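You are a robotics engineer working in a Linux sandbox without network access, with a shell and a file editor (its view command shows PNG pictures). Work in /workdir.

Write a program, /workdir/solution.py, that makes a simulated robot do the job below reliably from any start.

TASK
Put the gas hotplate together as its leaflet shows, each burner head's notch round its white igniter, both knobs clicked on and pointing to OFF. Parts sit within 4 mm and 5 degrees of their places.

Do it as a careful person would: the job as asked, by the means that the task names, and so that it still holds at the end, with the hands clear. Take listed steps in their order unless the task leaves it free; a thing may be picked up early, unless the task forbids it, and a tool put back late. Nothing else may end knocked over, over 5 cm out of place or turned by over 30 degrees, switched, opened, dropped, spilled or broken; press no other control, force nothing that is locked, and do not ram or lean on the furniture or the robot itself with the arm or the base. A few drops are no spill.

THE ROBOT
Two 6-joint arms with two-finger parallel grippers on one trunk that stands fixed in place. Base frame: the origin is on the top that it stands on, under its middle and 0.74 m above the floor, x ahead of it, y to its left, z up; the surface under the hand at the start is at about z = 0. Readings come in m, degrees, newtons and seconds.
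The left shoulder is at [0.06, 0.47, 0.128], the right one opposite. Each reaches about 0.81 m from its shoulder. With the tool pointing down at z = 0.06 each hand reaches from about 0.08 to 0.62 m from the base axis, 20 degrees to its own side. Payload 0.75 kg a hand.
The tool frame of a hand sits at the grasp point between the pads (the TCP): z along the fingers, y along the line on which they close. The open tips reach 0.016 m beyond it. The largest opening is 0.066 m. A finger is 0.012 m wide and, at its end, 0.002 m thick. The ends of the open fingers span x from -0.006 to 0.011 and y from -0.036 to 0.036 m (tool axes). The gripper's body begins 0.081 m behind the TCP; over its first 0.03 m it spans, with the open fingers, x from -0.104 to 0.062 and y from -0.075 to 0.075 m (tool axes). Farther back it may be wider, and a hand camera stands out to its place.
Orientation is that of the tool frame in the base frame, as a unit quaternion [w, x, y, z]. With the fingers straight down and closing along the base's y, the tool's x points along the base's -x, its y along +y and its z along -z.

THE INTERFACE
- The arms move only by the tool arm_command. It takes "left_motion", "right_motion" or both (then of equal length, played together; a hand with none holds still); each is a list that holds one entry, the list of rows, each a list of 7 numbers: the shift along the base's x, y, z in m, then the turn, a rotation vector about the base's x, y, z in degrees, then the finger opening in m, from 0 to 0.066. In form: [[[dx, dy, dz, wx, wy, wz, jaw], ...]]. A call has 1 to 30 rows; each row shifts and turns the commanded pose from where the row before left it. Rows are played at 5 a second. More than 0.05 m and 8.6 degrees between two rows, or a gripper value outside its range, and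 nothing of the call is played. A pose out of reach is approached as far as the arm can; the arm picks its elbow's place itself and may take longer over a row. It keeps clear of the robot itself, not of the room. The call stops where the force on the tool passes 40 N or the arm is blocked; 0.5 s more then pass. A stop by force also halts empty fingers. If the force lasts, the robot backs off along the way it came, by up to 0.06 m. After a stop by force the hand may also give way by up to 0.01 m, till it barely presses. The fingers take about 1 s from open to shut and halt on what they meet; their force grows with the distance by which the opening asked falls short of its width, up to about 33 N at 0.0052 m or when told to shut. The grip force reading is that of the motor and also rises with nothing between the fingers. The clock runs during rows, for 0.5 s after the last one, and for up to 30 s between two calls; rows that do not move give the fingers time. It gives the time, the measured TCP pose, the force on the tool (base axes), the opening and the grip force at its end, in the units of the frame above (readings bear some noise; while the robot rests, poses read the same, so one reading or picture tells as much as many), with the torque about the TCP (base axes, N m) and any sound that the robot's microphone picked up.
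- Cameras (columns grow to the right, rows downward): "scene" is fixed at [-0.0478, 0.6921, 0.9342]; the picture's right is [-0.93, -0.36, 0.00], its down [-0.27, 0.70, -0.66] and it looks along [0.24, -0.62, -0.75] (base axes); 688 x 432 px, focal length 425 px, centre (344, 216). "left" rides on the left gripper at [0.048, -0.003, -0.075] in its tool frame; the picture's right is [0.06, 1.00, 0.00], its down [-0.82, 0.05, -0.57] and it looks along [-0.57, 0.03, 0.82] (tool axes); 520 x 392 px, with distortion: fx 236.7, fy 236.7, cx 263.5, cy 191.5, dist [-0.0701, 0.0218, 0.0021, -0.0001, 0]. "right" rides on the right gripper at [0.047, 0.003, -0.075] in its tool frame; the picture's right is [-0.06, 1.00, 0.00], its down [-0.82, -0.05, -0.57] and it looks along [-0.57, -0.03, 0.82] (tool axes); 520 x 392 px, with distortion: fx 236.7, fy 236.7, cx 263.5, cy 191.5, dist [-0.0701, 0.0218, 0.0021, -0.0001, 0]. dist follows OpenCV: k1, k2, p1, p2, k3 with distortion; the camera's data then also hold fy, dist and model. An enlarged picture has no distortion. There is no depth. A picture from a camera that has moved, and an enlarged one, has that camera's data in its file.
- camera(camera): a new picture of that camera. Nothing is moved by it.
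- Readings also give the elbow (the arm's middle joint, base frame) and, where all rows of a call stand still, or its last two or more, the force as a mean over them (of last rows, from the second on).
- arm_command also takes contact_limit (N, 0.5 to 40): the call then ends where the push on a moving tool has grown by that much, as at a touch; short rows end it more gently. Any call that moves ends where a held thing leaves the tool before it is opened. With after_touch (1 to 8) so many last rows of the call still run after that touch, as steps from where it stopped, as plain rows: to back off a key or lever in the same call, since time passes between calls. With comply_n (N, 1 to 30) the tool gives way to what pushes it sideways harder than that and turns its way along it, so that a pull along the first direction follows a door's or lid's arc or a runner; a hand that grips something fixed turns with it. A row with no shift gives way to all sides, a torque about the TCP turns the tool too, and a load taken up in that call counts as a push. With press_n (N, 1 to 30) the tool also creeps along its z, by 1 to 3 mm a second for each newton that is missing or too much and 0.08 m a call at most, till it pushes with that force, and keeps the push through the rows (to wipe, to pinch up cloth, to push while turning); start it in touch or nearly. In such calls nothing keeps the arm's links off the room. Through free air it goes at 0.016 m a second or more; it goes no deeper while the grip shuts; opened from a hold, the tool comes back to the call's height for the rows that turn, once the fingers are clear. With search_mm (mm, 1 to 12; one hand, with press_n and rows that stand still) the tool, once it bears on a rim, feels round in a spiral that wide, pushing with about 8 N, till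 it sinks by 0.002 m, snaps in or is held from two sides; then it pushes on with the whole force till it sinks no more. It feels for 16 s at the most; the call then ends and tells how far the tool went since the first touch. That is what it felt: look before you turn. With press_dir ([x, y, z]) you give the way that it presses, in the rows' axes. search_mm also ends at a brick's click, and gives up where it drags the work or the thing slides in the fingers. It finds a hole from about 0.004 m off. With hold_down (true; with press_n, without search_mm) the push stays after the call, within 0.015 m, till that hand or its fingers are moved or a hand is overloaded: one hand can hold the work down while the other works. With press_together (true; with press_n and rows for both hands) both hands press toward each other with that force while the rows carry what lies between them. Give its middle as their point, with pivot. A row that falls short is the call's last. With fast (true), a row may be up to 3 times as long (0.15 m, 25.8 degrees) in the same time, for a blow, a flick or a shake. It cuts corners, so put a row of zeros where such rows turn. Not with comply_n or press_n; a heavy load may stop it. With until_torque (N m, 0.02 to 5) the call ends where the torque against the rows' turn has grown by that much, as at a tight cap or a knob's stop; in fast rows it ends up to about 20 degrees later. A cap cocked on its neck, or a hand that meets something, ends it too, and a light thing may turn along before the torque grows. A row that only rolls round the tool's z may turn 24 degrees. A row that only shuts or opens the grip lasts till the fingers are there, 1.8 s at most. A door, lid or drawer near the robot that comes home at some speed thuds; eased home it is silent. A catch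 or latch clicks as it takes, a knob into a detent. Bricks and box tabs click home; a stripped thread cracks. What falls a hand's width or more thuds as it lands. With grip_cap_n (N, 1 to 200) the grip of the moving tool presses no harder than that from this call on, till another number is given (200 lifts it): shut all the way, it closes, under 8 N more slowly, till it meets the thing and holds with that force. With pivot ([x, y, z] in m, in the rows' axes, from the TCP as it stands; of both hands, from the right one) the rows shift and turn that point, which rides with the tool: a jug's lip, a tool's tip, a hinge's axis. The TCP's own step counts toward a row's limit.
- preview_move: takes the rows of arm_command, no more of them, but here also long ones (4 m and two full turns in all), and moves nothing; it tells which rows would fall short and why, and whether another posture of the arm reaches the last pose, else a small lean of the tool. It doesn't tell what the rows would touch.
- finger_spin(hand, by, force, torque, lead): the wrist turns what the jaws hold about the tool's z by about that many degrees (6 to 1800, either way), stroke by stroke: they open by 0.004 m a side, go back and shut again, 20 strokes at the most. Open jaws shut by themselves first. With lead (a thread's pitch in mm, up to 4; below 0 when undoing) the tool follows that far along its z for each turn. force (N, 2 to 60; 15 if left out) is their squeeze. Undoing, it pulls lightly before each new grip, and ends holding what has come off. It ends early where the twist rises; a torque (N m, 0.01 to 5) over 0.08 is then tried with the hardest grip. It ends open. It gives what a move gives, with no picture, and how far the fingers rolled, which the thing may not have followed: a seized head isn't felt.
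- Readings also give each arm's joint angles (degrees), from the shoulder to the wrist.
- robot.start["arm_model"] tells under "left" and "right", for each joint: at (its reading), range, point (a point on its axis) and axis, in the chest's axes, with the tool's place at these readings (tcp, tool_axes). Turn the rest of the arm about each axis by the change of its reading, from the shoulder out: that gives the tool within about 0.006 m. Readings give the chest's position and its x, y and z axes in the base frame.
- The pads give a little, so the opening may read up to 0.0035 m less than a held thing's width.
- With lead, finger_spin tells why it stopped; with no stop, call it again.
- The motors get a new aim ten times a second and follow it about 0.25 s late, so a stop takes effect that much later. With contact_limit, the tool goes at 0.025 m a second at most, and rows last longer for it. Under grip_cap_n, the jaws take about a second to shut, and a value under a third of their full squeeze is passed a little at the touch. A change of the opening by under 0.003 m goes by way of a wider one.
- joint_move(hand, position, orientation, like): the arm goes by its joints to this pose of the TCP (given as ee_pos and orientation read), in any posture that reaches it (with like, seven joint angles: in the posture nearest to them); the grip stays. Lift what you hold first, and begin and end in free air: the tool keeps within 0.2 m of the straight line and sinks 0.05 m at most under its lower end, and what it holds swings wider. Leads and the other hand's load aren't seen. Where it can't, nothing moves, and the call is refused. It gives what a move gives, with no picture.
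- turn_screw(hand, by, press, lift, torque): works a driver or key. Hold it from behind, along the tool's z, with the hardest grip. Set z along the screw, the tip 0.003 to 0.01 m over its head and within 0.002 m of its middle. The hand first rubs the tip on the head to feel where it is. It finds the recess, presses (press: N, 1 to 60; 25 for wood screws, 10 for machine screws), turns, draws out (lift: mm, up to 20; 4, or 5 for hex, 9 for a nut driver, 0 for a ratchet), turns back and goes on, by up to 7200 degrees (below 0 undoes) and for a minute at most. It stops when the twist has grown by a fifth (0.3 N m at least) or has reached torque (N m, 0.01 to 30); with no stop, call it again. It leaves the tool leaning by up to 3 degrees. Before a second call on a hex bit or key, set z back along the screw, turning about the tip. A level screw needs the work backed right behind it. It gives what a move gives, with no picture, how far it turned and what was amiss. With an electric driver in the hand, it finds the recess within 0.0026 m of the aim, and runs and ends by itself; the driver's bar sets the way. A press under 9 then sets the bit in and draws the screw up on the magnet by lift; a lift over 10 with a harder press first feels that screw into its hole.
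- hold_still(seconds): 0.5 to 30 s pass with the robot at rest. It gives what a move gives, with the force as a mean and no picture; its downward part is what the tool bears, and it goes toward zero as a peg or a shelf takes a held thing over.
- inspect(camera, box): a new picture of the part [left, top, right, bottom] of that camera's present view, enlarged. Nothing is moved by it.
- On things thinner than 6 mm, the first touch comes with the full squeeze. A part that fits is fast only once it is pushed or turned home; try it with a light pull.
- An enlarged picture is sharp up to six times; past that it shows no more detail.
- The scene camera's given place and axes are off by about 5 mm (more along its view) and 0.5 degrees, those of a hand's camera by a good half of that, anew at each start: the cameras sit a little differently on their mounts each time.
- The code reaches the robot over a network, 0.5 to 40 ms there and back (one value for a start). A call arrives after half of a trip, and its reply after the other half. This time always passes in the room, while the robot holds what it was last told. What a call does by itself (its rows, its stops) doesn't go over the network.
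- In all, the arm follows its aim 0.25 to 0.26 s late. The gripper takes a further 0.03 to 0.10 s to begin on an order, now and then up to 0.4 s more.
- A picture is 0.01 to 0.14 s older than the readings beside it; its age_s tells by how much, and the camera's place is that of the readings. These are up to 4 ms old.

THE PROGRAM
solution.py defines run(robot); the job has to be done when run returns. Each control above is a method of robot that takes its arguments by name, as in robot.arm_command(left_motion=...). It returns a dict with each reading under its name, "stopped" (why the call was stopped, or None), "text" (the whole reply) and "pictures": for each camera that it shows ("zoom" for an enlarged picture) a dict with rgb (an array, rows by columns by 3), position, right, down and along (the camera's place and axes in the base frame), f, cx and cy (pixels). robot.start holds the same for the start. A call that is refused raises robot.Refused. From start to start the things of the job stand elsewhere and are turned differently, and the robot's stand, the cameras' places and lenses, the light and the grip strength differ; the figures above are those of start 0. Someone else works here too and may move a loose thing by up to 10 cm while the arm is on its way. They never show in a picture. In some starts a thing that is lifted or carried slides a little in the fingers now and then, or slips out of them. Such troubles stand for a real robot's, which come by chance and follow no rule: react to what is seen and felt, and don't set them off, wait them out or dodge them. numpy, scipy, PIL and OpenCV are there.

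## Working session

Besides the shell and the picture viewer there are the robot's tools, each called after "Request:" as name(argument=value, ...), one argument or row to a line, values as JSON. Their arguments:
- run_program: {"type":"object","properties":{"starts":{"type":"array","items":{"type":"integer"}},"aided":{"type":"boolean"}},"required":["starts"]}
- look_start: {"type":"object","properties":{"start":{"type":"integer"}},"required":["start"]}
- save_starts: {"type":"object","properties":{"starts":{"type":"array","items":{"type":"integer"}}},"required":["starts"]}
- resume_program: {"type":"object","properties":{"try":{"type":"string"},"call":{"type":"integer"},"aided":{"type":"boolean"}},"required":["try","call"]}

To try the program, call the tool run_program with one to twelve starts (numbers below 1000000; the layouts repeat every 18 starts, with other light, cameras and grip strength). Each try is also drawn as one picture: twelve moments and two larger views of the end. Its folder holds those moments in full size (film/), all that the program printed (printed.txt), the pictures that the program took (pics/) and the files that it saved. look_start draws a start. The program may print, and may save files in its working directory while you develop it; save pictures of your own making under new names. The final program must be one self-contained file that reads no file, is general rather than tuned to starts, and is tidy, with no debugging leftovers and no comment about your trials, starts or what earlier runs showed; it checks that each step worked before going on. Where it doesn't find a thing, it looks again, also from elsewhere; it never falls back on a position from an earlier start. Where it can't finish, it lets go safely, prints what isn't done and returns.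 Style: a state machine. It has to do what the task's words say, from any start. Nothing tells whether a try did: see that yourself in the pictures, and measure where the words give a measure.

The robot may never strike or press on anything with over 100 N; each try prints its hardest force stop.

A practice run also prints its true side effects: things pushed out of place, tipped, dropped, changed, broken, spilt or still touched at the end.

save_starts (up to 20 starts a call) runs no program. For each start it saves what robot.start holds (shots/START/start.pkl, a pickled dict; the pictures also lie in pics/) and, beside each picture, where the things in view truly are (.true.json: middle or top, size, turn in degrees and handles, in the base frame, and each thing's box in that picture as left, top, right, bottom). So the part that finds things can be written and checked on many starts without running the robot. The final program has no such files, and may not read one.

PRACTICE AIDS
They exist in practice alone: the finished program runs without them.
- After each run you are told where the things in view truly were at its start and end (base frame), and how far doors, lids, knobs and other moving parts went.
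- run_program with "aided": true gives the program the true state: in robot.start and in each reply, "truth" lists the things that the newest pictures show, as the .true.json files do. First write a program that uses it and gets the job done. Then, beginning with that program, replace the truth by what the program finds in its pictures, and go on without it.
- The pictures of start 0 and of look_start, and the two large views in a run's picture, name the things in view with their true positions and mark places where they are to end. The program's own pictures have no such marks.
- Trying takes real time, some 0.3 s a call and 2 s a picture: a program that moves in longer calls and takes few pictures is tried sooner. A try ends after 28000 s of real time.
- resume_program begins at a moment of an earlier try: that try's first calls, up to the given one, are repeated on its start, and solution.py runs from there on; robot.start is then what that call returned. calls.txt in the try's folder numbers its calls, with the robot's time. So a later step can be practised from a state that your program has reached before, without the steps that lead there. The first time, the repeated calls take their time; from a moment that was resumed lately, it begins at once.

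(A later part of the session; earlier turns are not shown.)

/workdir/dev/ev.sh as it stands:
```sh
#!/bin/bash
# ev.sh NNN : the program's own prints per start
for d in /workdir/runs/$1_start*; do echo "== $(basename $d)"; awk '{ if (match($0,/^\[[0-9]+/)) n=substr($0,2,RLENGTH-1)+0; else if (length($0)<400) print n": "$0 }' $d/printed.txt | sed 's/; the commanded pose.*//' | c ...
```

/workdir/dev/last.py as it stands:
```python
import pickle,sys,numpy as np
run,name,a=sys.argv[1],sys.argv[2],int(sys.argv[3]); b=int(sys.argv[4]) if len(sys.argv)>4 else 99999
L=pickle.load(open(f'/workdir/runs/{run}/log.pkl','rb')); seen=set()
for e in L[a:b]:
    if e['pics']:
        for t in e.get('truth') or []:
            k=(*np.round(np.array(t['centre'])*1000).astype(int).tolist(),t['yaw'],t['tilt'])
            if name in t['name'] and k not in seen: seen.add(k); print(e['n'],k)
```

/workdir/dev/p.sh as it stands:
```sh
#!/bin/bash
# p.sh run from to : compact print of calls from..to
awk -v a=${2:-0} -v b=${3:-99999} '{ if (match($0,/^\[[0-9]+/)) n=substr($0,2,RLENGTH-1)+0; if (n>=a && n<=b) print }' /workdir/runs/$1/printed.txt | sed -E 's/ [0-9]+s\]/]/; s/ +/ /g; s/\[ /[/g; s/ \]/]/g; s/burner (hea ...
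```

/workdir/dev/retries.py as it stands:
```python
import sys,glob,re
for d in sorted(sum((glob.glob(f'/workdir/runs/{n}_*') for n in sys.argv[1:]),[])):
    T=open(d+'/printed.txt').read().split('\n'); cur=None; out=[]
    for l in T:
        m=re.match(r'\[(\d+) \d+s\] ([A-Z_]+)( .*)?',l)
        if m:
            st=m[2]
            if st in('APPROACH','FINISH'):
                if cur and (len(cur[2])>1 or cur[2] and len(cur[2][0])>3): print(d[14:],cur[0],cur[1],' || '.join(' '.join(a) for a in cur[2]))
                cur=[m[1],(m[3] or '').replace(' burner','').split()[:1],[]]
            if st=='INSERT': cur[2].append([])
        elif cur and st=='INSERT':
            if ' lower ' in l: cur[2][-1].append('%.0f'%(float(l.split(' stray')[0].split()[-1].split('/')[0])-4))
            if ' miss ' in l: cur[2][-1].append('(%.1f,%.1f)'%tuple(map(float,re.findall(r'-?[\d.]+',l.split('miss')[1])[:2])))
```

Request:
run_program(
  starts=[122,141,144,145],
  aided=true,
)

```text
start 122: the program ran to its end; ended at 2807 s after 1764 calls; force stops 0; side effects: none; picture: runs/024_start122/film.png
truly, at the start (base frame, m): drip pan middle [0.401, 0.331, 0.01], turned -84.0 degrees; burner head middle [0.536, 0.392, 0.01], turned -163.0 degrees; burner cap middle [0.061, 0.259, 0.008], turned 165.0 degrees; small grate middle [0.412, -0.277, 0.021], turned -89.0 degrees; drip pan middle [0.251, 0.361, 0.01], turned -104.0 degrees; burner head middle [0.435, 0.464, 0.01], turned 40.0 degrees; burner cap middle [0.541, -0.41, 0.008], turned -39.0 degrees; small grate middle [0.222, -0.303, 0.021], turned -98.0 degrees; red knob middle [0.254, -0.48, 0.014], turned -101.0 degrees; red knob middle [0.435, -0.408, 0.014], turned -46.0 degrees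; gas hotplate middle [0.298, 0.035, 0.039], turned -90.0 degrees; hotplate leaflet middle [0.579, 0.022, 0.133], turned -89.0 degrees
truly, at the end (base frame, m): drip pan middle [0.321, -0.054, 0.063], turned -65.0 degrees; burner head middle [0.32, -0.053, 0.072], turned -92.0 degrees; burner cap middle [0.32, 0.125, 0.084], turned -151.0 degrees; small grate middle [0.32, 0.124, 0.078], turned -180.0 degrees; drip pan middle [0.321, 0.124, 0.063], turned 179.0 degrees; burner head middle [0.32, 0.124, 0.072], turned -90.0 degrees; burner cap middle [0.321, -0.053, 0.084], turned 6.0 degrees; small grate middle [0.319, -0.054, 0.078], turned -90.0 degrees; red knob middle [0.212, -0.053, 0.08], turned -90.0 degrees; red knob middle [0.212, 0.123, 0.08], turned -90.0 degrees; coffee filter ring middle [0.305, -0.795, 0.013], turned -90.0 degrees; coffee basket middle [0.355, -0.915, 0.023], turned -90.0 degrees; linen tray middle [0.325, 0.92, 0.023], turned 0.0 degrees
                                                                                                                                                                                                                                                                                                                                                                                                                                                                                                                                                                                                                                                                                                                                                                                                                                                                                                                                                                                                                                                                                                                                                                                                                                                                                                                                                                                                                                                               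                                                                                                                                                                                                                                                                                                                                                                                                                                                                                                                                                                                                                                                                                                                                                                                                                                                                                                                                                                                                                                                                                                                                   .

start 141: the program ran to its end; ended at 1979 s after 1465 calls; force stops 0; side effects: none; picture: runs/024_start141/film.png
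truly, at the start (base frame, m): drip pan middle [0.459, 0.263, 0.01], turned -82.0 degrees; burner head middle [0.536, 0.395, 0.01], turned 40.0 degrees; burner cap middle [0.23, 0.462, 0.008], turned -51.0 degrees; small grate middle [0.535, -0.378, 0.021], turned 168.0 degrees; drip pan middle [0.289, 0.336, 0.01], turned 109.0 degrees; burner head middle [0.431, 0.424, 0.01], turned -57.0 degrees; burner cap middle [0.401, -0.277, 0.008], turned 18.0 degrees; small grate middle [0.231, -0.361, 0.021], turned 12.0 degrees; red knob middle [0.238, -0.495, 0.014], turned 106.0 degrees; red knob middle [0.381, -0.436, 0.014], turned -130.0 degrees; gas hotplate middle [0.348, -0.015, 0.039], turned -90.0 degrees; hotplate leaflet middle [0.608, -0.057, 0.133], turned -89.0 degrees
truly, at the end (base frame, m): drip pan middle [0.37, -0.104, 0.063], turned -69.0 degrees; burner head middle [0.37, 0.072, 0.072], turned -91.0 degrees; burner cap middle [0.37, 0.071, 0.084], turned -95.0 degrees; small grate middle [0.37, 0.074, 0.078], turned 180.0 degrees; drip pan middle [0.372, 0.073, 0.063], turned 59.0 degrees; burner head middle [0.37, -0.103, 0.072], turned -90.0 degrees; burner cap middle [0.371, -0.102, 0.084], turned -13.0 degrees; small grate middle [0.371, -0.104, 0.078], turned 90.0 degrees; red knob middle [0.262, -0.103, 0.08], turned -90.0 degrees; coffee filter ring middle [0.355, -0.845, 0.013], turned -90.0 degrees; linen tray middle [0.375, 0.87, 0.023], turned 0.0 degrees; coffee basket middle [0.405, -0.965, 0.023], turned -90.0 degrees
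                                                                                                                                                                                                                                                                                                                                                                                                                                                                                                                                                                                                                                                                                                                                                                                                                                                                                                                                                                                                                                                                                                                                                                                                                                                                                                                                                                                                                                                                                                                                                                                                                                                                                                                                                                                                                                                                                                                                                                                                                                                                                                                                                                                                                                                                                                                                                                                                                                                                                                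                                                                                                  .

start 144: the program ran to its end; ended at 2067 s after 1433 calls; force stops 0; side effects: none; picture: runs/024_start144/film.png
truly, at the start (base frame, m): drip pan middle [0.322, 0.287, 0.01], turned -104.0 degrees; burner head middle [0.559, 0.274, 0.01], turned 105.0 degrees; burner cap middle [0.224, 0.405, 0.008], turned 44.0 degrees; small grate middle [0.466, -0.318, 0.021], turned -85.0 degrees; drip pan middle [0.073, 0.15, 0.01], turned 154.0 degrees; burner head middle [0.432, 0.439, 0.01], turned 114.0 degrees; burner cap middle [0.512, -0.448, 0.008], turned -166.0 degrees; small grate middle [0.213, -0.3, 0.021], turned -103.0 degrees; red knob middle [0.189, -0.445, 0.014], turned -50.0 degrees; red knob middle [0.334, -0.464, 0.014], turned -134.0 degrees; gas hotplate middle [0.348, -0.015, 0.039], turned -90.0 degrees; hotplate leaflet middle [0.642, -0.011, 0.133], turned -93.0 degrees
truly, at the end (base frame, m): drip pan middle [0.369, 0.072, 0.063], turned -109.0 degrees; burner head middle [0.37, -0.104, 0.072], turned -91.0 degrees; burner cap middle [0.369, 0.071, 0.084], turned 15.0 degrees; small grate middle [0.369, 0.074, 0.078], turned -90.0 degrees; drip pan middle [0.369, -0.103, 0.063], turned -172.0 degrees; burner head middle [0.37, 0.072, 0.072], turned -91.0 degrees; burner cap middle [0.37, -0.105, 0.084], turned -61.0 degrees; small grate middle [0.369, -0.103, 0.078], turned -180.0 degrees; red knob middle [0.262, 0.073, 0.08], turned -90.0 degrees; red knob middle [0.262, -0.103, 0.08], turned -90.0 degrees; coffee filter ring middle [0.355, -0.845, 0.013], turned -90.0 degrees; coffee basket middle [0.405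, -0.965, 0.023], turned -90.0 degrees
                                                                                                                                                                                                                                                                                                                                                                                                                                                                                                                                                                                                                                                                                                                                                                                                                                                                                                                                                                                                                                                                                                                                                                                                                                                                                                                                                                                                                                                                                                                                                                                                                                                                                                                                                                                                                                                                                                                                                                                                                                                                                                                                                                                                                                                                                                                                                                                                                                                         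                                                                                                                                         .

start 145: the program ran to its end; ended at 2115 s after 1550 calls; force stops 0; side effects: none; picture: runs/024_start145/film.png
truly, at the start (base frame, m): drip pan middle [0.353, 0.302, 0.01], turned -95.0 degrees; burner head middle [0.589, 0.374, 0.01], turned 69.0 degrees; burner cap middle [0.393, 0.465, 0.008], turned -163.0 degrees; small grate middle [0.415, -0.302, 0.021], turned -105.0 degrees; drip pan middle [0.085, 0.225, 0.01], turned -148.0 degrees; burner head middle [0.193, 0.447, 0.01], turned 179.0 degrees; burner cap middle [0.52, -0.456, 0.008], turned -92.0 degrees; small grate middle [0.081, -0.244, 0.021], turned -2.0 degrees; red knob middle [0.256, -0.409, 0.014], turned 8.0 degrees; red knob middle [0.362, -0.561, 0.014], turned -179.0 degrees; gas hotplate middle [0.349, -0.015, 0.039], turned -90.0 degrees; hotplate leaflet middle [0.644, -0.049, 0.133], turned -92.0 degrees
truly, at the end (base frame, m): drip pan middle [0.37, 0.072, 0.063], turned -109.0 degrees; burner head middle [0.37, 0.073, 0.072], turned -91.0 degrees; burner cap middle [0.371, 0.073, 0.084], turned 152.0 degrees; small grate middle [0.369, 0.074, 0.078], turned -180.0 degrees; drip pan middle [0.37, -0.101, 0.063], turned -83.0 degrees; burner head middle [0.37, -0.103, 0.072], turned -91.0 degrees; burner cap middle [0.37, -0.103, 0.084], turned -47.0 degrees; small grate middle [0.369, -0.104, 0.078], turned 0.0 degrees; red knob middle [0.262, 0.073, 0.08], turned -90.0 degrees; red knob middle [0.262, -0.103, 0.08], turned -89.0 degrees; coffee filter ring middle [0.355, -0.845, 0.013], turned -90.0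 degrees; linen tray middle [0.375, 0.87, 0.023], turned 0.0 degrees; coffee basket middle [0.405, -0.965, 0.023], turned -90.0 degrees
                                                                                                                                                                                                                                                                                                                                                                                                                                                                                                                                                                                                                                                                                                                                                                                                                                                                                                                                                                                                                                                                                                                                                                                                                                                                                                                                                                                                                                                                                                                                                                                                                                                                                                                                                                                                                                                                                                                                                                                                                                                                                                                                                                                                                                                                                                                                                        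                                                                                                                                                                                                                                          .
```

```bash
cd /workdir; dev/ev.sh 024 25; python3 dev/retries.py 024 | cut -c1-260; python3 dev/margins.py 024; for d in runs/024_*; do echo $d; grep -h -E "leaflet|calib |scene camera|LOCATE" $d/printed.txt | tr -s ' ' | cut -c1-110; done; cd dev; python3 last.py 024_start141 knob 1440 | tail -4
```

```text
== 024_start122
133: CARRY: stopped in row 19 (left hand): the held thing left the tool
239: APPROACH: the drip pan is not where it was
1165: CARRY: stopped in row 17 (left hand): the held thing left the tool
1289: GRASP: the fingers do not get round the grate
1762: real 2595 s, cpu 703 s, pictures 472
== 024_start141
1464: real 1433 s, cpu 131 s, pictures 412
== 024_start144
1432: real 1459 s, cpu 146 s, pictures 400
== 024_start145
346: APPROACH: the burner head is not where it was
1549: real 1576 s, cpu 154 s, pictures 407
024_start122 492 ['head'] 11 10 (-0.6,0.8) || 10 10 (-0.2,1.2) || 10 10 (-0.3,1.5) || 11 10 (-0.6,0.8) || 8 -0 (-0.1,1.3)
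024_start141 654 ['cap'] 6 3 (0.6,-0.4) || -0 (0.0,-0.6)
024_start145 357 ['head'] 10 9 (0.0,-0.4) || 10 0 (0.1,-0.6)
drip pan 8 xy [1.4 2.  2. ] yaw [8] tilt 0.0
burner head 8 xy [0.5 1.  1. ] yaw [2 5 1] tilt 0.0
burner cap 8 xy [1.7 2.1 2.2] yaw [8] tilt 0.0
small grate 8 xy [1.4 1.4 1.4] yaw [8] tilt 0.0
red knob 8 xy [0. 0. 0.] yaw [7 1] tilt 0.0
head twist err -0.14 0.39 0.7 measured mean -0.89 0.9
[[11, 15], [10, 16], [13, 16], [10, 15]]
runs/024_start122
[0 0s] LOCATE
[7 16s] leaflet None
[9 19s] leaflet (array([ 649., -105., 0.]), -84)
[53 104s] calib 14 miss 0.64 plate [317.95 36.73 64. 0. 0. 0.08] (array([ 0.2, 0.4, 0.3, -1.6, 0.9, 1.5]), arr
[54 104s] scene camera False [(0.85, 499), (0.25, 572), (0.0, 0)] [0. 0. 0. 0. 0. 0.]
[56 109s] scene camera False [(0.25, 572), (0.0, 0), (0.0, 0)] [0. 0. 0. 0. 0. 0.]
[59 119s] scene camera False [(0.0, 0), (0.0, 0), (0.0, 0)] [0. 0. 0. 0. 0. 0.]
[62 128s] leaflet (array([580., 26., 0.]), -89)
[757 1021s] LOCATE
[764 1035s] leaflet (array([580., 26., 0.]), -89)
[766 1038s] leaflet (array([582., 19., -0.]), -88)
[810 1126s] calib 14 miss 0.71 plate [317.85 36.84 64. 0. 0. 0.16] (array([ 0.2, 0.5, 0.2, -1.6, 1. , 1.7]), a
[811 1126s] scene camera False [(0.83, 1065), (0.83, 1065), (0.0, 0)] [0. 0. 0. 0. 0. 0.]
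[813 1131s] scene camera False [(0.83, 1065), (0.0, 0), (0.0, 0)] [0. 0. 0. 0. 0. 0.]
[816 1140s] scene camera False [(0.0, 0), (0.0, 0), (0.0, 0)] [0. 0. 0. 0. 0. 0.]
[819 1150s] leaflet (array([582., 20., -1.]), -88)
[1433 2344s] LOCATE
[1440 2358s] leaflet (array([582., 20., -1.]), -88)
[1442 2361s] leaflet (array([579., 27., 0.]), -89)
[1486 2449s] calib 14 miss 0.7 plate [318.44 36.42 64. 0. 0. 0.12] (array([ 0.1, 0.4, 0.2, -1.5, 0.9, 1.6]), a
[1487 2449s] scene camera False [(0.75, 1259), (0.75, 1259), (0.0, 0)] [0. 0. 0. 0. 0. 0.]
[1489 2454s] scene camera False [(0.75, 1259), (0.0, 0), (0.0, 0)] [0. 0. 0. 0. 0. 0.]
[1492 2464s] scene camera False [(0.0, 0), (0.0, 0), (0.0, 0)] [0. 0. 0. 0. 0. 0.]
[1495 2473s] leaflet (array([580., 26., 1.]), -89)
runs/024_start141
[0 0s] LOCATE
[14 28s] leaflet (array([638., -26., 0.]), -88)
[59 123s] calib 14 miss 0.54 plate [376.03 -19.96 64. 0. 0. -0.56] (array([ 0.1, -0.1, -0.1, 1.5, -2.7, -1.1])
[60 123s] scene camera False [(0.85, 515), (0.34, 569), (0.51, 90)] [0. 0. 0. 0. 0. 0.]
[62 128s] scene camera False [(0.34, 569), (0.51, 90), (0.5, 90)] [0. 0. 0. 0. 0. 0.]
[65 138s] scene camera True [(0.51, 90), (0.5, 90), (0.88, 608)] [-3.24 7.37 -7.31 -0.33 0.41 -0.28]
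[66 138s] leaflet (array([615., -63., 0.]), -89)
[593 840s] LOCATE
[601 853s] leaflet (array([615., -63., -0.]), -89)
[646 942s] calib 14 miss 0.46 plate [375.76 -19.86 64. 0. 0. -0.61] (array([ 0.2, -0.1, -0.2, 1.5, -2.6, -1.1]
[647 942s] scene camera False [(0.83, 1004), (0.83, 1004), (0.33, 164)] [0. 0. 0. 0. 0. 0.]
[649 948s] scene camera False [(0.83, 1004), (0.33, 164), (0.39, 107)] [0. 0. 0. 0. 0. 0.]
[652 957s] scene camera True [(0.33, 164), (0.39, 107), (0.77, 1298)] [-5.03 7.86 -7.09 -0.32 0.43 -0.36]
[653 957s] leaflet (array([615., -63., 0.]), -89)
[1139 1532s] LOCATE
[1147 1545s] leaflet (array([617., -61., 0.]), -90)
[1192 1638s] calib 14 miss 0.32 plate [376.14 -20.2 64. 0. 0. -0.56] (array([ 0.1, -0.1, -0.2, 1.6, -2.8, -1. 
[1193 1638s] scene camera False [(0.79, 1202), (0.79, 1202), (0.44, 102)] [0. 0. 0. 0. 0. 0.]
[1195 1643s] scene camera False [(0.79, 1202), (0.44, 102), (0.44, 87)] [0. 0. 0. 0. 0. 0.]
[1198 1653s] scene camera True [(0.44, 102), (0.44, 87), (0.8, 1483)] [-2.76 5.76 -5.59 -0.33 0.51 -0.31]
[1199 1653s] leaflet (array([615., -64., 0.]), -89)
runs/024_start144
[0 0s] LOCATE
[7 16s] leaflet None
[9 19s] leaflet (array([667., 7., 0.]), -91)
[55 108s] calib 14 miss 0.41 plate [366.65 -17.91 64. 0. 0. -0.44] (array([-0.5, -0.3, 0.3, 2.5, -0.1, -3.4]),
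[56 108s] scene camera False [(0.88, 496), (0.3, 593), (0.0, 0)] [0. 0. 0. 0. 0. 0.]
[58 114s] scene camera False [(0.3, 593), (0.0, 0), (0.0, 0)] [0. 0. 0. 0. 0. 0.]
[61 123s] scene camera False [(0.0, 0), (0.0, 0), (0.0, 0)] [0. 0. 0. 0. 0. 0.]
[64 133s] leaflet (array([641., -23., -0.]), -92)
[583 899s] LOCATE
[589 912s] leaflet (array([641., -23., -0.]), -92)
[591 915s] leaflet (array([641., -23., -0.]), -92)
[635 1002s] calib 14 miss 0.51 plate [365.77 -17.78 64. 0. 0. -0.46] (array([-0.4, -0.4, 0.4, 2.6, -0.1, -3.3]
[636 1002s] scene camera False [(0.81, 1015), (0.53, 1087), (0.0, 0)] [0. 0. 0. 0. 0. 0.]
[638 1008s] scene camera False [(0.53, 1087), (0.0, 0), (0.0, 0)] [0. 0. 0. 0. 0. 0.]
[641 1017s] scene camera False [(0.0, 0), (0.0, 0), (0.0, 0)] [0. 0. 0. 0. 0. 0.]
[644 1027s] leaflet (array([639., -22., -0.]), -92)
[1087 1577s] LOCATE
[1093 1590s] leaflet (array([639., -22., -0.]), -92)
[1095 1593s] leaflet (array([639., -22., -1.]), -92)
[1138 1680s] calib 13 miss 0.5 plate [366.23 -18.16 64. 0. 0. -0.48] (array([-0.6, -0.3, 0.3, 2.7, -0.1, -3.5]
[1139 1680s] scene camera False [(0.72, 1186), (0.72, 1186), (0.0, 0)] [0. 0. 0. 0. 0. 0.]
[1141 1686s] scene camera False [(0.72, 1186), (0.0, 0), (0.0, 0)] [0. 0. 0. 0. 0. 0.]
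[1144 1695s] scene camera False [(0.0, 0), (0.0, 0), (0.0, 0)] [0. 0. 0. 0. 0. 0.]
[1147 1705s] leaflet (array([638., -18., 0.]), -93)
runs/024_start145
[0 0s] LOCATE
[7 16s] leaflet None
[9 19s] leaflet (array([616., -53., -0.]), -94)
[53 104s] calib 13 miss 0.42 plate [372.19 -14.07 64. 0. 0. -0.06] (array([ 0.8, 0.1, 0.2, -2.2, -1.1, 2.8]), 
[54 104s] scene camera False [(0.28, 463), (0.3, 480), (0.0, 0)] [0. 0. 0. 0. 0. 0.]
[56 110s] scene camera False [(0.3, 480), (0.0, 0), (0.0, 0)] [0. 0. 0. 0. 0. 0.]
[59 119s] scene camera False [(0.0, 0), (0.0, 0), (0.0, 0)] [0. 0. 0. 0. 0. 0.]
[62 128s] leaflet (array([648., -49., 0.]), -93)
[647 912s] LOCATE
[653 925s] leaflet (array([648., -49., 0.]), -93)
[655 928s] leaflet (array([648., -53., -0.]), -92)
[699 1014s] calib 14 miss 0.53 plate [372.06 -13.58 64. 0. 0. -0.03] (array([ 0.8, 0.1, 0.1, -2.2, -1. , 2.9])
[700 1014s] scene camera False [(0.79, 1033), (0.51, 1136), (0.0, 0)] [0. 0. 0. 0. 0. 0.]
[702 1019s] scene camera False [(0.51, 1136), (0.0, 0), (0.0, 0)] [0. 0. 0. 0. 0. 0.]
[705 1028s] scene camera False [(0.0, 0), (0.0, 0), (0.0, 0)] [0. 0. 0. 0. 0. 0.]
[708 1038s] leaflet (array([648., -48., 0.]), -93)
[1218 1652s] LOCATE
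[1224 1665s] leaflet (array([648., -48., 0.]), -93)
[1226 1668s] leaflet (array([648., -53., -0.]), -92)
[1269 1753s] calib 13 miss 0.5 plate [372.47 -14.49 64. 0. 0. -0.12] (array([ 0.7, 0.1, 0.1, -2.1, -1.1, 2.7])
[1270 1753s] scene camera False [(0.7, 1179), (0.69, 1182), (0.0, 0)] [0. 0. 0. 0. 0. 0.]
[1272 1758s] scene camera False [(0.69, 1182), (0.0, 0), (0.0, 0)] [0. 0. 0. 0. 0. 0.]
[1275 1768s] scene camera False [(0.0, 0), (0.0, 0), (0.0, 0)] [0. 0. 0. 0. 0. 0.]
[1278 1777s] leaflet (array([650., -55., 0.]), -92)
1443 (262, 73, 80, -90.0, 0)
1443 (262, -103, 80, -90.0, 0)
```

```bash
cd /workdir && W=200 dev/p.sh 024_start122 490 760 | grep -v "grip vs" | head -90; cat dev/steps.py
```

```text
[490] rise 0.0/4 2.7/-4 7.1/-4 13.7/-4 25.4/-4 29.7/-3 stray 1.53
[490] VERIFY
[492] meas head sup 0.93 296 at [104.3 67.5 0.3] yaw -30.6 tilt 0.3 d [2.3 -2.5 0.3 0.1 -0.3 -0.7] | T [-2.7 -0.5 0.3] yaw 0.4 tilt 0
[492] off target [2.3 -2.5 0.3 0.1 -0.3 -0.7] seated 0
[492] CHOOSE
[492] APPROACH head right burner -1 from [104. 67. 0.] to [318. -51. 62.] cost 2.85 lean 0 yaws -46 -15
[497] meas head sup 0.96 312 at [105.2 70.7 -0.5] yaw -30.4 tilt 0.1 d [0.9 3.2 -0.8 -0. 0.3 0.2] | T [-1.7 2.6 -0.5] yaw 0.6 tilt 0
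[501] meas head sup 0.96 312 at [105.1 70.7 -0.2] yaw -30.4 tilt 0.0 d [-0.2 -0. 0.3 -0. 0. 0.] | T [-1.9 2.7 -0.2] yaw 0.6 tilt 0
[506] meas head sup 0.96 304 at [105.1 70.8 -0.1] yaw -30.3 tilt 0.0 d [0.1 0.1 0. -0. -0. 0.] | T [-1.9 2.8 -0.1] yaw 0.7 tilt 0
[506] GRASP
[520] lower 9.9/1 8.3/2 6.9/2 4.5/2 4.3/1 1.2/1 0.7/1 0.5/2 -0.2/1 stray 1.44
[529] rise 0.0/5 0.3/-2 1.4/-3 2.9/-3 5.4/-4 10.9/-4 21.8/-4 25.3/-3 stray 0.93
[530] load head True sup 0.91 0.91 1 at [106.1 72.9 25.2] d [0.5 -1.1 0. -0.1 0.1 -0.3] | T [-2. 2.9 0.2] yaw 0.4 tilt 0
[530] CARRY
[532] ALIGN
[534] load head True sup 0.83 0.83 1 at [318. -48. 114.7] d [0. -0. -0. 0.1 0.1 0.1] | T [-2.9 1.9 -0.3] yaw 0.2 tilt 1
[534] bearings True 1 sup 0.83 373 [0.44 -0.64 0.21 0.02 -0.04 -0.]
[542] load head True sup 0.83 0.83 1 at [317.4 -48.4 91.3] d [0. 0.1 0. 0.2 -0.1 -0.1] | T [-2.6 2.4 -0.7] yaw 0.0 tilt 1
[542] bearings True 1 sup 0.82 279 [0.33 -0.31 -0.11 -0. -0.01 0.02]
[546] load head True sup 0.82 0.82 1 at [318. -49.3 82.9] d [-0. -0. -0. -0.3 -0. 0.] | T [-2.1 1.7 -0.1] yaw 0.2 tilt 0
[546] bearings True 1 sup 0.82 227 [-0.08 0.02 0.06 -0.01 0.01 0.]
[546] miss [0.17 -2. -21.27 -0.24 0.21 -0.09] gap 37.6
[546] INSERT
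[560] lower 22.8/0 18.1/1 17.2/1 16.5/2 14.7/6 14.6/10 stray 2.8
[566] lower 14.5/0 14.4/11 stray 0.13
[566] miss [-0.57 0.84 -10.54 -0.42 0.04 0.2] gap 37.6
[566] WITHDRAW
[570] rise 0.0/4 5.8/-3 9.0/-4 17.8/-4 20.4/0 stray 3.1
[570] ALIGN
[572] load head True sup 0.85 0.85 1 at [318.4 -51.1 92.6] d [-0. 0. -0. 0.2 0. 0.] | T [-1.7 1.8 -0.4] yaw 0.5 tilt 1
[572] bearings True 1 sup 0.81 277 [-0.2 0.06 -0.18 -0.01 0.01 0.01]
[574] load head True sup 0.86 0.86 1 at [318.2 -51.1 92.4] d [0. -0. 0. 0. 0. 0.] | T [-1.9 1.8 -0.6] yaw 0.6 tilt 1
[574] bearings True 1 sup 0.82 277 [-0.02 -0.01 0.03 0. -0. 0.]
[579] load head True sup 0.83 0.83 1 at [317.8 -48.9 82.3] d [-0. -0. -0. -0.1 -0. -0.] | T [-2.3 2. -0.7] yaw 0.2 tilt 1
[579] bearings True 1 sup 0.83 223 [0.08 -0.01 0.17 -0.02 -0. -0.03]
[579] miss [0.22 -2.34 -20.82 -0.61 0.39 -0.11] gap 37.6
[579] INSERT
[595] lower 21.8/-0 19.4/1 17.2/1 14.7/3 14.4/6 14.3/10 stray 1.31
[603] lower 14.1/6 14.0/7 13.9/11 stray 0.0
[603] miss [-0.24 1.19 -9.96 -0.08 0.05 0.08] gap 37.6
[603] WITHDRAW
[608] rise 0.0/3 2.7/-4 3.4/-4 10.0/-4 17.7/-4 20.6/-3 stray 1.81
[608] ALIGN
[610] load head True sup 0.85 0.85 1 at [317.2 -49.6 92.1] d [0. 0. 0. 0.2 0.1 -0.] | T [-1.8 1.4 0.1] yaw -0.1 tilt 0
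[610] bearings True 1 sup 0.83 282 [-0.06 -0.06 -0.17 0.05 -0.01 0.]
[614] load head True sup 0.83 0.83 1 at [317.9 -48.6 93.4] d [-0. -0. -0. -0.1 -0.1 0.] | T [-2.2 1.3 -0.6] yaw 0.4 tilt 1
[614] bearings True 1 sup 0.81 281 [-0.18 0.12 0.04 -0.02 0.02 0.01]
[620] load head True sup 0.85 0.85 1 at [317.2 -49.2 81.] d [0. -0. 0. -0. 0.1 0.] | T [-2.8 1.8 -1.] yaw 0.0 tilt 0
[620] bearings True 1 sup 0.8 213 [0.39 0. 0.15 0.03 -0.03 0.01]
[620] miss [0.42 -2.04 -19.49 -0.08 0.34 0.03] gap 37.6
[620] INSERT
[637] lower 21.1/0 18.7/1 18.0/1 16.5/1 15.1/2 14.7/5 14.4/9 stray 1.3
[644] lower 13.8/3 13.7/5 13.6/10 13.5/14 stray 0.11
[644] miss [-0.31 1.52 -8.4 0.32 0.1 0.17] gap 37.6
[644] WITHDRAW
[650] rise 0.0/4 0.5/-2 0.9/-4 2.4/-4 6.0/-4 12.6/-3 19.3/-4 stray 1.16
[650] ALIGN
[652] load head True sup 0.84 0.84 1 at [317.7 -50.8 89.2] d [0. -0. -0. -0. -0. 0.] | T [-2.4 1.3 -0.8] yaw -0.0 tilt 0
[652] bearings True 1 sup 0.82 263 [-0.12 -0.05 -0.06 -0.03 -0. -0.02]
[654] load head True sup 0.84 0.84 1 at [317.6 -50.8 89.2] d [0. 0. 0. 0. -0. -0.] | T [-2.5 1.2 -0.8] yaw -0.0 tilt 0
[654] bearings True 1 sup 0.8 262 [0.01 0.03 0.04 -0.01 0.01 0.01]
[659] load head True sup 0.83 0.83 1 at [317.2 -49.7 81.1] d [-0. -0. 0. 0. 0.1 0.] | T [-1.8 1.3 -0.9] yaw 0.3 tilt 0
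[659] bearings True 1 sup 0.81 212 [0.06 -0. 0.05 -0.01 0.02 -0.01]
[659] miss [0.82 -1.6 -19.49 -0.05 0.04 -0.19] gap 37.6
[659] INSERT
[672] lower 23.0/1 19.5/1 18.8/2 16.4/3 15.4/2 14.9/6 14.9/11 stray 1.52
[679] lower 14.6/7 14.5/13 stray 0.0
[679] miss [-0.58 0.84 -10.52 -0.29 0.23 -0.4] gap 37.6
[679] WITHDRAW
[683] rise 0.0/4 2.7/-5 7.9/-4 15.0/-3 21.4/-3 stray 3.19
[683] ALIGN
[685] load head True sup 0.8 0.8 1 at [317.8 -50.6 93.4] d [0.1 0. 0. 0.1 -0.3 -0.1] | T [-2.2 1.3 -0.6] yaw 0.3 tilt 0
[685] bearings True 1 sup 0.8 282 [-0.19 -0. -0.09 0.02 -0.01 0.01]
[687] load head True sup 0.8 0.8 1 at [317.8 -50.6 93.5] d [0. -0. 0. -0. -0. 0.] | T [-2.3 1.3 -0.5] yaw 0.3 tilt 0
[687] bearings True 1 sup 0.81 282 [-0.09 0.01 -0.03 0.01 -0. -0.01]
[692] load head True sup 0.85 0.85 1 at [318.4 -49.4 82.4] d [-0. -0. -0. -0.1 0.1 -0.] | T [-2.6 1.5 -0.6] yaw 0.1 tilt 1
[692] bearings True 1 sup 0.8 220 [0.15 0.13 0.01 -0.01 0.01 -0.02]
[692] miss [-0.49 -2.03 -20.69 -0.49 0.28 -0.01] gap 37.6
[692] INSERT
[705] lower 20.9/1 17.0/0 16.6/1 14.0/6 11.9/8 stray 2.41
[719] lower 11.4/-1 11.4/1 10.7/3 9.9/4 7.9/4 5.8/4 4.0/6 3.9/13 stray 0.41
[719] miss [-0.1 1.28 0.01 -0.08 0.07 0.04] gap 37.6
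[719] RELEASE
[725] rise 0.0/2 4.8/-2 8.9/-3 16.3/-3 30.2/-2 stray 2.41
[725] VERIFY
[727] bearings True 1 sup 0.83 258 [-0.22 -0.02 0.13 -0.06 0. 0.02]
[728] meas head sup 0.88 312 at [317.7 -51.6 61.2] yaw -0.9 tilt 0.2 d [-0.4 -0.3 -0.5 -0.1 0.2 -1.] | T [-2.3 1.4 -0.8] yaw 0.1 tilt 0
[728] off target [-0.4 -0.3 -0.5 -0.1 0.2 -1.] seated -1
[728] CHOOSE
[728] CHECK
from core import *
import sys
run,a,b=sys.argv[1],int(sys.argv[2]),int(sys.argv[3])
L,P=load(run)
class R: start=pickle.load(open(f"../shots/{int(run.split('start')[1])%18}/start.pkl",'rb'))
for side in['left','right']:
    arm=Arm(R,side)
    for e in L[:b]:
        if e['call']=='arm_command' and side+'_motion' in e['args']:
            prev=arm.joints; t0=cmd=arm.tool
            for r in e['args'][side+'_motion'][0]: cmd=moved(cmd,np.r_[np.array(r[:3])*1000,r[3:6]])
            arm._take(e); qc=arm.chain.solve(cmd,arm.joints)
            if e['n']>=a: print(e['n'],side[0],len(e['args'][side+'_motion'][0]),'cmd',None if qc is None else (qc-prev).round(2),'dq',(arm.joints-prev).round(2),'d',between(t0,arm.tool)[:3].round(1),'F',arm.force.round(1),f'{arm.gap:.1f}')
```

```bash
cd /workdir/dev && python3 steps.py 024_start122 535 566; echo; python3 steps.py 024_start122 575 596;  echo; python3 steps.py 024_start122 615 637
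```

```text
535 r 3 cmd [ 0.42 -0.12  2.78 -0.85 -2.68  0.59] dq [ 0.06 -0.23  2.85 -0.32 -2.75  0.11] d [ -0.5  -2.  -12.9] F [4.3 6.9 0.1] 37.6
536 r 4 cmd [ 0.32  2.48  0.01 -0.38 -0.6   0.48] dq [ 0.3  -0.09  0.7  -0.51 -0.92  0.38] d [-0.6  0.7 -2.8] F [1.3 1.2 1.3] 37.6
537 r 3 cmd [ 0.02  0.14  0.62  0.2  -0.95  0.06] dq [ 0.19  0.18  0.45 -0.07 -0.78  0.21] d [-0.8  1.4 -3.9] F [0.4 0.  1.3] 37.6
538 r 3 cmd [-0.17  0.07  0.29  0.11 -0.37 -0.13] dq [ 0.    0.03  0.28 -0.   -0.31  0.01] d [-0.1 -0.1 -1.7] F [0.6 0.6 1.4] 37.6
539 r 3 cmd [-0.12  0.02  0.1   0.11 -0.17 -0.09] dq [ 0.01 -0.04  0.32 -0.   -0.28  0.02] d [-0.3 -0.3 -1.3] F [0.2 0.8 1.4] 37.6
540 r 3 cmd [-0.13 -0.    0.    0.11 -0.12 -0.1 ] dq [-0.29  0.08  0.06  0.42 -0.23 -0.36] d [ 1.2 -0.1 -1. ] F [0.1 1.1 1.3] 37.6
543 r 3 cmd [-0.08  0.29  0.79 -0.33 -0.53 -0.1 ] dq [-0.02  0.44  0.43 -0.47 -0.31  0.07] d [ 1.1 -1.7 -6. ] F [-0.4 -0.8  0.7] 37.6
544 r 3 cmd [ 0.4   0.08  0.26  0.36 -0.58  0.16] dq [ 0.06  0.02  0.39  0.39 -0.76 -0.12] d [-1.1  1.7 -2.2] F [0.9 1.  1.6] 37.6
547 r 3 cmd [-0.32 -0.   -0.    0.02  0.74 -0.13] dq [ 0.02  0.    0.19 -0.02  0.17  0.02] d [-0.8 -1.2 -1. ] F [-0.1  0.3 -0. ] 37.6
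548 r 3 cmd [ 0.06 -0.01  0.01  0.02 -0.78  0.07] dq [-0.01  0.11 -0.15  0.    0.03 -0.01] d [ 0.3  0.4 -0.2] F [0.1 0.  0.4] 37.6
549 r 3 cmd [ 0.06 -0.01  0.01  0.02 -0.27  0.08] dq [ 0.01  0.04  0.03 -0.   -0.07  0.01] d [ 0.   0.1 -0.5] F [-3.  -4.6 -1.2] 37.6
550 r 3 cmd [ 0.04 -0.01  0.01  0.02 -0.26  0.07] dq [ 0.   -0.07  0.27 -0.06 -0.7   0.49] d [ 0.8  1.  -0.7] F [-0.6 -1.1  0.6] 37.6
551 r 3 cmd [ 0.06 -0.01  0.01  0.02  0.19 -0.28] dq [ 0.07  0.01  0.03  0.   -0.03 -0.29] d [-0.5  0.3 -0.2] F [-0.4 -1.   0.1] 37.6
552 r 4 cmd [-0.04  0.16  0.9   0.04 -0.46 -0.07] dq [ 0.02  0.07  0.81  0.   -0.26  0.03] d [-1.6 -2.3 -4.8] F [1.3 1.9 1.2] 37.6
553 r 3 cmd [-0.06  0.11  0.22  0.04 -0.88 -0.1 ] dq [-0.15  0.14 -0.06  0.4  -0.43 -0.46] d [ 0.8  1.5 -0.9] F [-0.5 -0.6  0.8] 37.6
554 r 3 cmd [ 0.06  0.13  0.22 -0.2  -0.49  0.44] dq [ 0.01 -0.01  0.15 -0.07 -0.29  0.61] d [ 0.3  0.2 -0.7] F [-0.4 -2.3  2. ] 37.6
555 r 3 cmd [ 0.07  0.08  0.22 -0.19 -0.41 -0.47] dq [ 0.02  0.12  0.13 -0.48 -0.32 -0.1 ] d [ 1.5 -0.4 -1.7] F [-0.  -1.2  5.8] 37.6
556 r 3 cmd [ 0.    0.11  0.21  0.   -0.3  -0.  ] dq [ 0.04 -0.11  0.21 -0.07 -0.24 -0.08] d [-0.1  0.  -0.1] F [-1.8 -2.7 10.1] 37.6
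557 r 3 cmd [-0.   -0.06 -0.14  0.    0.2  -0.  ] dq [ 0.   -0.02  0.06  0.   -0.04 -0.11] d [-0.1 -0.1 -0.1] F [-2.3 -4.2  9.6] 37.6
558 r 3 cmd [-0.   -0.06 -0.14  0.    0.2  -0.  ] dq [ 0. -0. -0. -0.  0.  0.] d [-0.  0.  0.] F [-2.3 -4.5  7.3] 37.6
559 r 3 cmd [-0.   -0.06 -0.14  0.    0.2  -0.  ] dq [ 0.01 -0.01  0.02 -0.   -0.01  0.01] d [-0.1 -0.  -0. ] F [-2.5 -4.7  5.3] 37.6
560 r 3 cmd [-0.   -0.06 -0.14  0.    0.2  -0.  ] dq [-0.03  0.11 -0.18  0.07  0.22 -0.04] d [ 0.  0. -0.] F [-3.3 -5.7  3.7] 37.6
561 r 3 cmd [ 0.06 -0.03  0.    0.3  -0.07  0.06] dq [ 0.04 -0.03  0.05 -0.11 -0.06  0.07] d [-0.  0. -0.] F [-2.3 -5.6  1.7] 37.6
562 r 3 cmd [ 0.02 -0.03  0.    0.23 -0.07 -0.02] dq [-0.03  0.04 -0.06  0.11  0.07 -0.05] d [-0.1  0.1  0. ] F [-1.8 -6.   0.4] 37.6
563 r 3 cmd [ 0.04  0.12  0.21  0.16 -0.36  0.03] dq [-0.14 -0.09  0.18  0.31 -0.21 -0.09] d [ 0.1 -0.1 -0.1] F [ 1.2 -2.5 10.6] 37.6
564 r 3 cmd [-0.   -0.06 -0.14  0.    0.2  -0.  ] dq [ 0.   -0.03  0.05 -0.   -0.02  0.  ] d [-0.1 -0.1 -0. ] F [-0.9 -5.9  7.1] 37.6
565 r 3 cmd [ 0.   -0.06 -0.14  0.    0.2  -0.  ] dq [ 0.   -0.    0.   -0.   -0.    0.13] d [-0.  0.  0.] F [-1.2 -7.   5.4] 37.6
566 r 3 cmd [-0.   -0.06 -0.14  0.    0.2  -0.  ] dq [-0.03  0.03 -0.08  0.11  0.09 -0.07] d [-0.1  0.1  0.1] F [-1.8 -7.2  3.5] 37.6

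575 r 4 cmd [ 0.13  2.76 -1.11 -0.2   0.51 -0.61] dq [ 0.2   0.35 -0.26 -0.45  0.11 -0.42] d [ 0.2  0.7 -1.6] F [-2.9 -5.4 -1.9] 37.6
576 r 4 cmd [ 0.07  0.22  1.38  0.35 -1.5   0.33] dq [ 0.04  0.11  0.79  0.28 -1.29 -0.11] d [-0.6  1.5 -5. ] F [0.9 0.4 1. ] 37.6
577 r 3 cmd [ 0.03  0.09  0.3  -0.09 -0.36  0.19] dq [-0.02  0.14  0.43  0.07 -0.42 -0.03] d [-0.3 -0.4 -3.4] F [0.6 0.9 1.6] 37.6
580 r 3 cmd [-0.29 -0.    0.    0.01  0.78 -0.05] dq [-0.   -0.    0.04  0.02  0.22  0.35] d [-0.5 -0.8 -0.2] F [-0.3  0.3  0.5] 37.6
581 r 3 cmd [ 0.1  -0.01  0.01 -0.04 -0.71 -0.16] dq [ 0.01  0.24 -0.05  0.02  0.07 -0.01] d [-0.2  0.  -1.8] F [-0.7 -1.4  0.3] 37.6
582 r 3 cmd [ 0.06 -0.01  0.01 -0.05 -0.35 -0.09] dq [-0.05 -0.06  0.19 -0.04 -0.64 -0.26] d [ 1.2  0.9 -0.4] F [-1.  -1.4 -0.1] 37.6
583 r 3 cmd [ 0.07 -0.01  0.01  0.   -0.02  0.27] dq [ 0.01  0.02 -0.02 -0.   -0.    0.01] d [-0.   0.1 -0.1] F [-2.  -2.8 -0.3] 37.6
584 r 3 cmd [ 0.07 -0.01  0.01  0.   -0.01  0.1 ] dq [-0.    0.    0.01 -0.   -0.02  0.  ] d [-0.  -0.  -0.1] F [-0.4 -1.1  0. ] 37.6
585 r 3 cmd [ 0.07 -0.01  0.01  0.   -0.01  0.1 ] dq [ 0.03  0.07 -0.09 -0.04  0.12  0.04] d [-0.1  0.  -0.2] F [-0.6 -1.4 -0.3] 37.6
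586 r 3 cmd [ 0.05 -0.01  0.01  0.05 -0.03  0.08] dq [ 0.14  0.04 -0.04 -0.01  0.01  0.61] d [-0.9  0.7 -0.1] F [-0.5 -0.9  0.1] 37.6
587 r 3 cmd [-0.08 -0.01  0.01 -0.03 -0.   -0.35] dq [-0.    0.01  0.03  0.01 -0.04 -0.36] d [ 0.   0.  -0.2] F [-0.  -0.8 -0.1] 37.6
588 r 3 cmd [-0.07  0.3   0.64  0.01 -0.32 -0.1 ] dq [ 0.03  0.02  0.43 -0.04 -0.35  0.05] d [-0.5 -0.6 -2.4] F [0.7 1.  1. ] 37.6
589 r 3 cmd [-0.07  0.15  0.22  0.05 -0.46 -0.13] dq [-0.02  0.27  0.    0.02 -0.01 -0.02] d [-0.  -0.1 -2.3] F [-0.1  0.   1.2] 37.6
590 r 3 cmd [-0.06  0.22  0.21  0.02 -0.5  -0.12] dq [-0.13 -0.01  0.51  0.09 -0.71 -0.26] d [ 0.8 -0.3 -2.5] F [ 0.1 -0.3  3.3] 37.6
591 r 3 cmd [ 0.07  0.1   0.21 -0.03 -0.45  0.14] dq [ 0.01 -0.01  0.05 -0.11 -0.09 -0.08] d [ 0.3 -0.1 -0.2] F [-1.4 -3.5  6.4] 37.6
592 r 3 cmd [ 0.    0.08  0.21  0.   -0.3  -0.  ] dq [-0.01  0.02 -0.01  0.   -0.01 -0.01] d [ 0.1  0.  -0.1] F [-1.6 -4.1  9.6] 37.6
593 r 3 cmd [ 0.   -0.06 -0.14  0.    0.2  -0.  ] dq [-0.02 -0.    0.02  0.   -0.02 -0.02] d [ 0.1 -0.1 -0.1] F [-2.8 -5.4  8.8] 37.6
594 r 3 cmd [ 0.   -0.06 -0.14  0.    0.2  -0.  ] dq [-0.01 -0.01  0.04  0.   -0.03 -0.01] d [-0.  -0.1 -0.1] F [-2.4 -5.8  7.2] 37.6
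595 r 3 cmd [ 0.   -0.06 -0.14  0.    0.2  -0.  ] dq [0. 0. 0. 0. 0. 0.] d [0. 0. 0.] F [-3.2 -7.   4.5] 37.6
596 r 3 cmd [ 0.09 -0.03  0.    0.08 -0.15  0.16] dq [ 0.    0.01  0.01 -0.   -0.01  0.11] d [ 0.  -0.  -0.1] F [-1.3 -5.   5.6] 37.6

615 r 4 cmd [-0.63  2.11  0.84  0.64 -0.02 -0.19] dq [-0.48 -0.06  0.36  0.55 -0.1  -0.35] d [ 1.3 -2.2 -1.4] F [0.4 0.8 0.4] 37.6
616 r 4 cmd [ 0.48  0.61 -0.89 -0.35 -0.19  0.5 ] dq [ 0.21  0.3  -0.03 -0.05 -0.16  0.22] d [-1.1  1.4 -2.4] F [-1.5 -3.1 -0.4] 37.6
617 r 4 cmd [ 0.02  0.2   1.28 -0.07 -0.88  0.01] dq [-0.03  0.21  0.79  0.11 -0.96 -0.04] d [-0.2 -0.1 -5.9] F [0.4 1.  1.4] 37.6
618 r 3 cmd [ 0.04  0.03  0.09 -0.14 -0.28  0.03] dq [ 0.22  0.13  0.28 -0.49 -0.46  0.32] d [ 0.   0.4 -2.5] F [ 0.1 -0.1  0.8] 37.6
621 r 3 cmd [-0.28 -0.    0.    0.31  0.81 -0.25] dq [-0.19  0.07 -0.01  0.38  0.57 -0.27] d [-0.7 -1.9 -0.6] F [-1.3 -1.6 -0.6] 37.6
622 r 3 cmd [ 0.12 -0.01  0.01 -0.22 -0.83  0.12] dq [ 0.01  0.17 -0.11 -0.04  0.05  0.02] d [ 0.2  0.2 -0.9] F [-3.  -4.8 -1.3] 37.6
623 r 3 cmd [ 0.08 -0.01  0.   -0.07 -0.38  0.07] dq [ 0.04 -0.01  0.04 -0.42 -0.56  0.02] d [ 1.8  1.  -0.1] F [-0.7 -1.8 -0. ] 37.6
624 r 3 cmd [ 0.05 -0.01  0.01  0.22  0.11  0.08] dq [ 0.05 -0.01  0.08  0.41 -0.15  0.08] d [-1.5  1.1 -0.3] F [-0.2 -0.9  0.1] 37.6
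625 r 3 cmd [-0.06 -0.01  0.01 -0.18  0.15 -0.07] dq [-0.    0.    0.01 -0.   -0.02  0.  ] d [ 0.   0.  -0.1] F [-0.3 -1.   0.2] 37.6
626 r 3 cmd [-0.05 -0.01  0.01 -0.09  0.08 -0.05] dq [-0.01 -0.03  0.09  0.   -0.06 -0.01] d [-0.  -0.2 -0.2] F [0.6 1.3 0.5] 37.6
627 r 3 cmd [-0.03 -0.01  0.01 -0.08  0.04 -0.03] dq [-0.01  0.16 -0.21 -0.45  0.24 -0.03] d [ 1.4 -0.8 -0.3] F [0.4 1.6 0.8] 37.6
628 r 3 cmd [ 0.01 -0.01  0.01  0.24  0.06  0.05] dq [ 0.   -0.09  0.17  0.41 -0.16  0.03] d [-1.3  0.6 -0.1] F [0.7 1.3 0.4] 37.6
629 r 3 cmd [-0.02  0.23  0.67 -0.1  -0.68 -0.04] dq [ 0.01 -0.01  0.49 -0.09 -0.26 -0.08] d [-0.5 -1.2 -2.4] F [0.3 0.7 1. ] 37.6
630 r 3 cmd [-0.02  0.11  0.22  0.02 -0.57  0.06] dq [-0.04  0.05  0.05  0.04 -0.21  0.07] d [ 0.4  0.3 -0.7] F [0.3 1.3 1.4] 37.6
631 r 3 cmd [ 0.02  0.08  0.22 -0.02 -0.47 -0.04] dq [ 0.02  0.09  0.14 -0.07 -0.38 -0.08] d [ 0.4  0.5 -1.5] F [0.2 1.1 1.2] 37.6
632 r 3 cmd [-0.    0.09  0.22  0.04 -0.32  0.07] dq [-0.02  0.06  0.17  0.04 -0.34  0.09] d [ 0.2  0.3 -1.4] F [-0.  -0.2  1.8] 37.6
633 r 3 cmd [ 0.03  0.08  0.22  0.01 -0.24 -0.05] dq [-0.   -0.03  0.12 -0.   -0.1  -0.  ] d [-0.1 -0.2 -0.4] F [-0.4 -1.2  5.3] 37.6
634 r 3 cmd [ 0.    0.08  0.22  0.   -0.3  -0.  ] dq [-0.01 -0.    0.07 -0.   -0.06 -0.01] d [ 0.  -0.1 -0.3] F [-0.7 -1.2  9.3] 37.6
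635 r 3 cmd [ 0.   -0.06 -0.14  0.    0.2  -0.  ] dq [-0.    0.06 -0.08 -0.04  0.13  0.  ] d [ 0.1 -0.2 -0.1] F [-0.7 -2.2  8.7] 37.6
636 r 3 cmd [ 0.   -0.06 -0.14  0.    0.2  -0.  ] dq [-0.02 -0.01  0.09  0.   -0.08 -0.02] d [ 0.1 -0.2 -0.4] F [-1.  -2.6  7.3] 37.6
637 r 3 cmd [ 0.   -0.06 -0.14  0.    0.2  -0.  ] dq [-0.01 -0.01  0.04  0.   -0.03 -0.01] d [ 0.  -0.1 -0.1] F [-1.7 -3.8  4.7] 37.6
```

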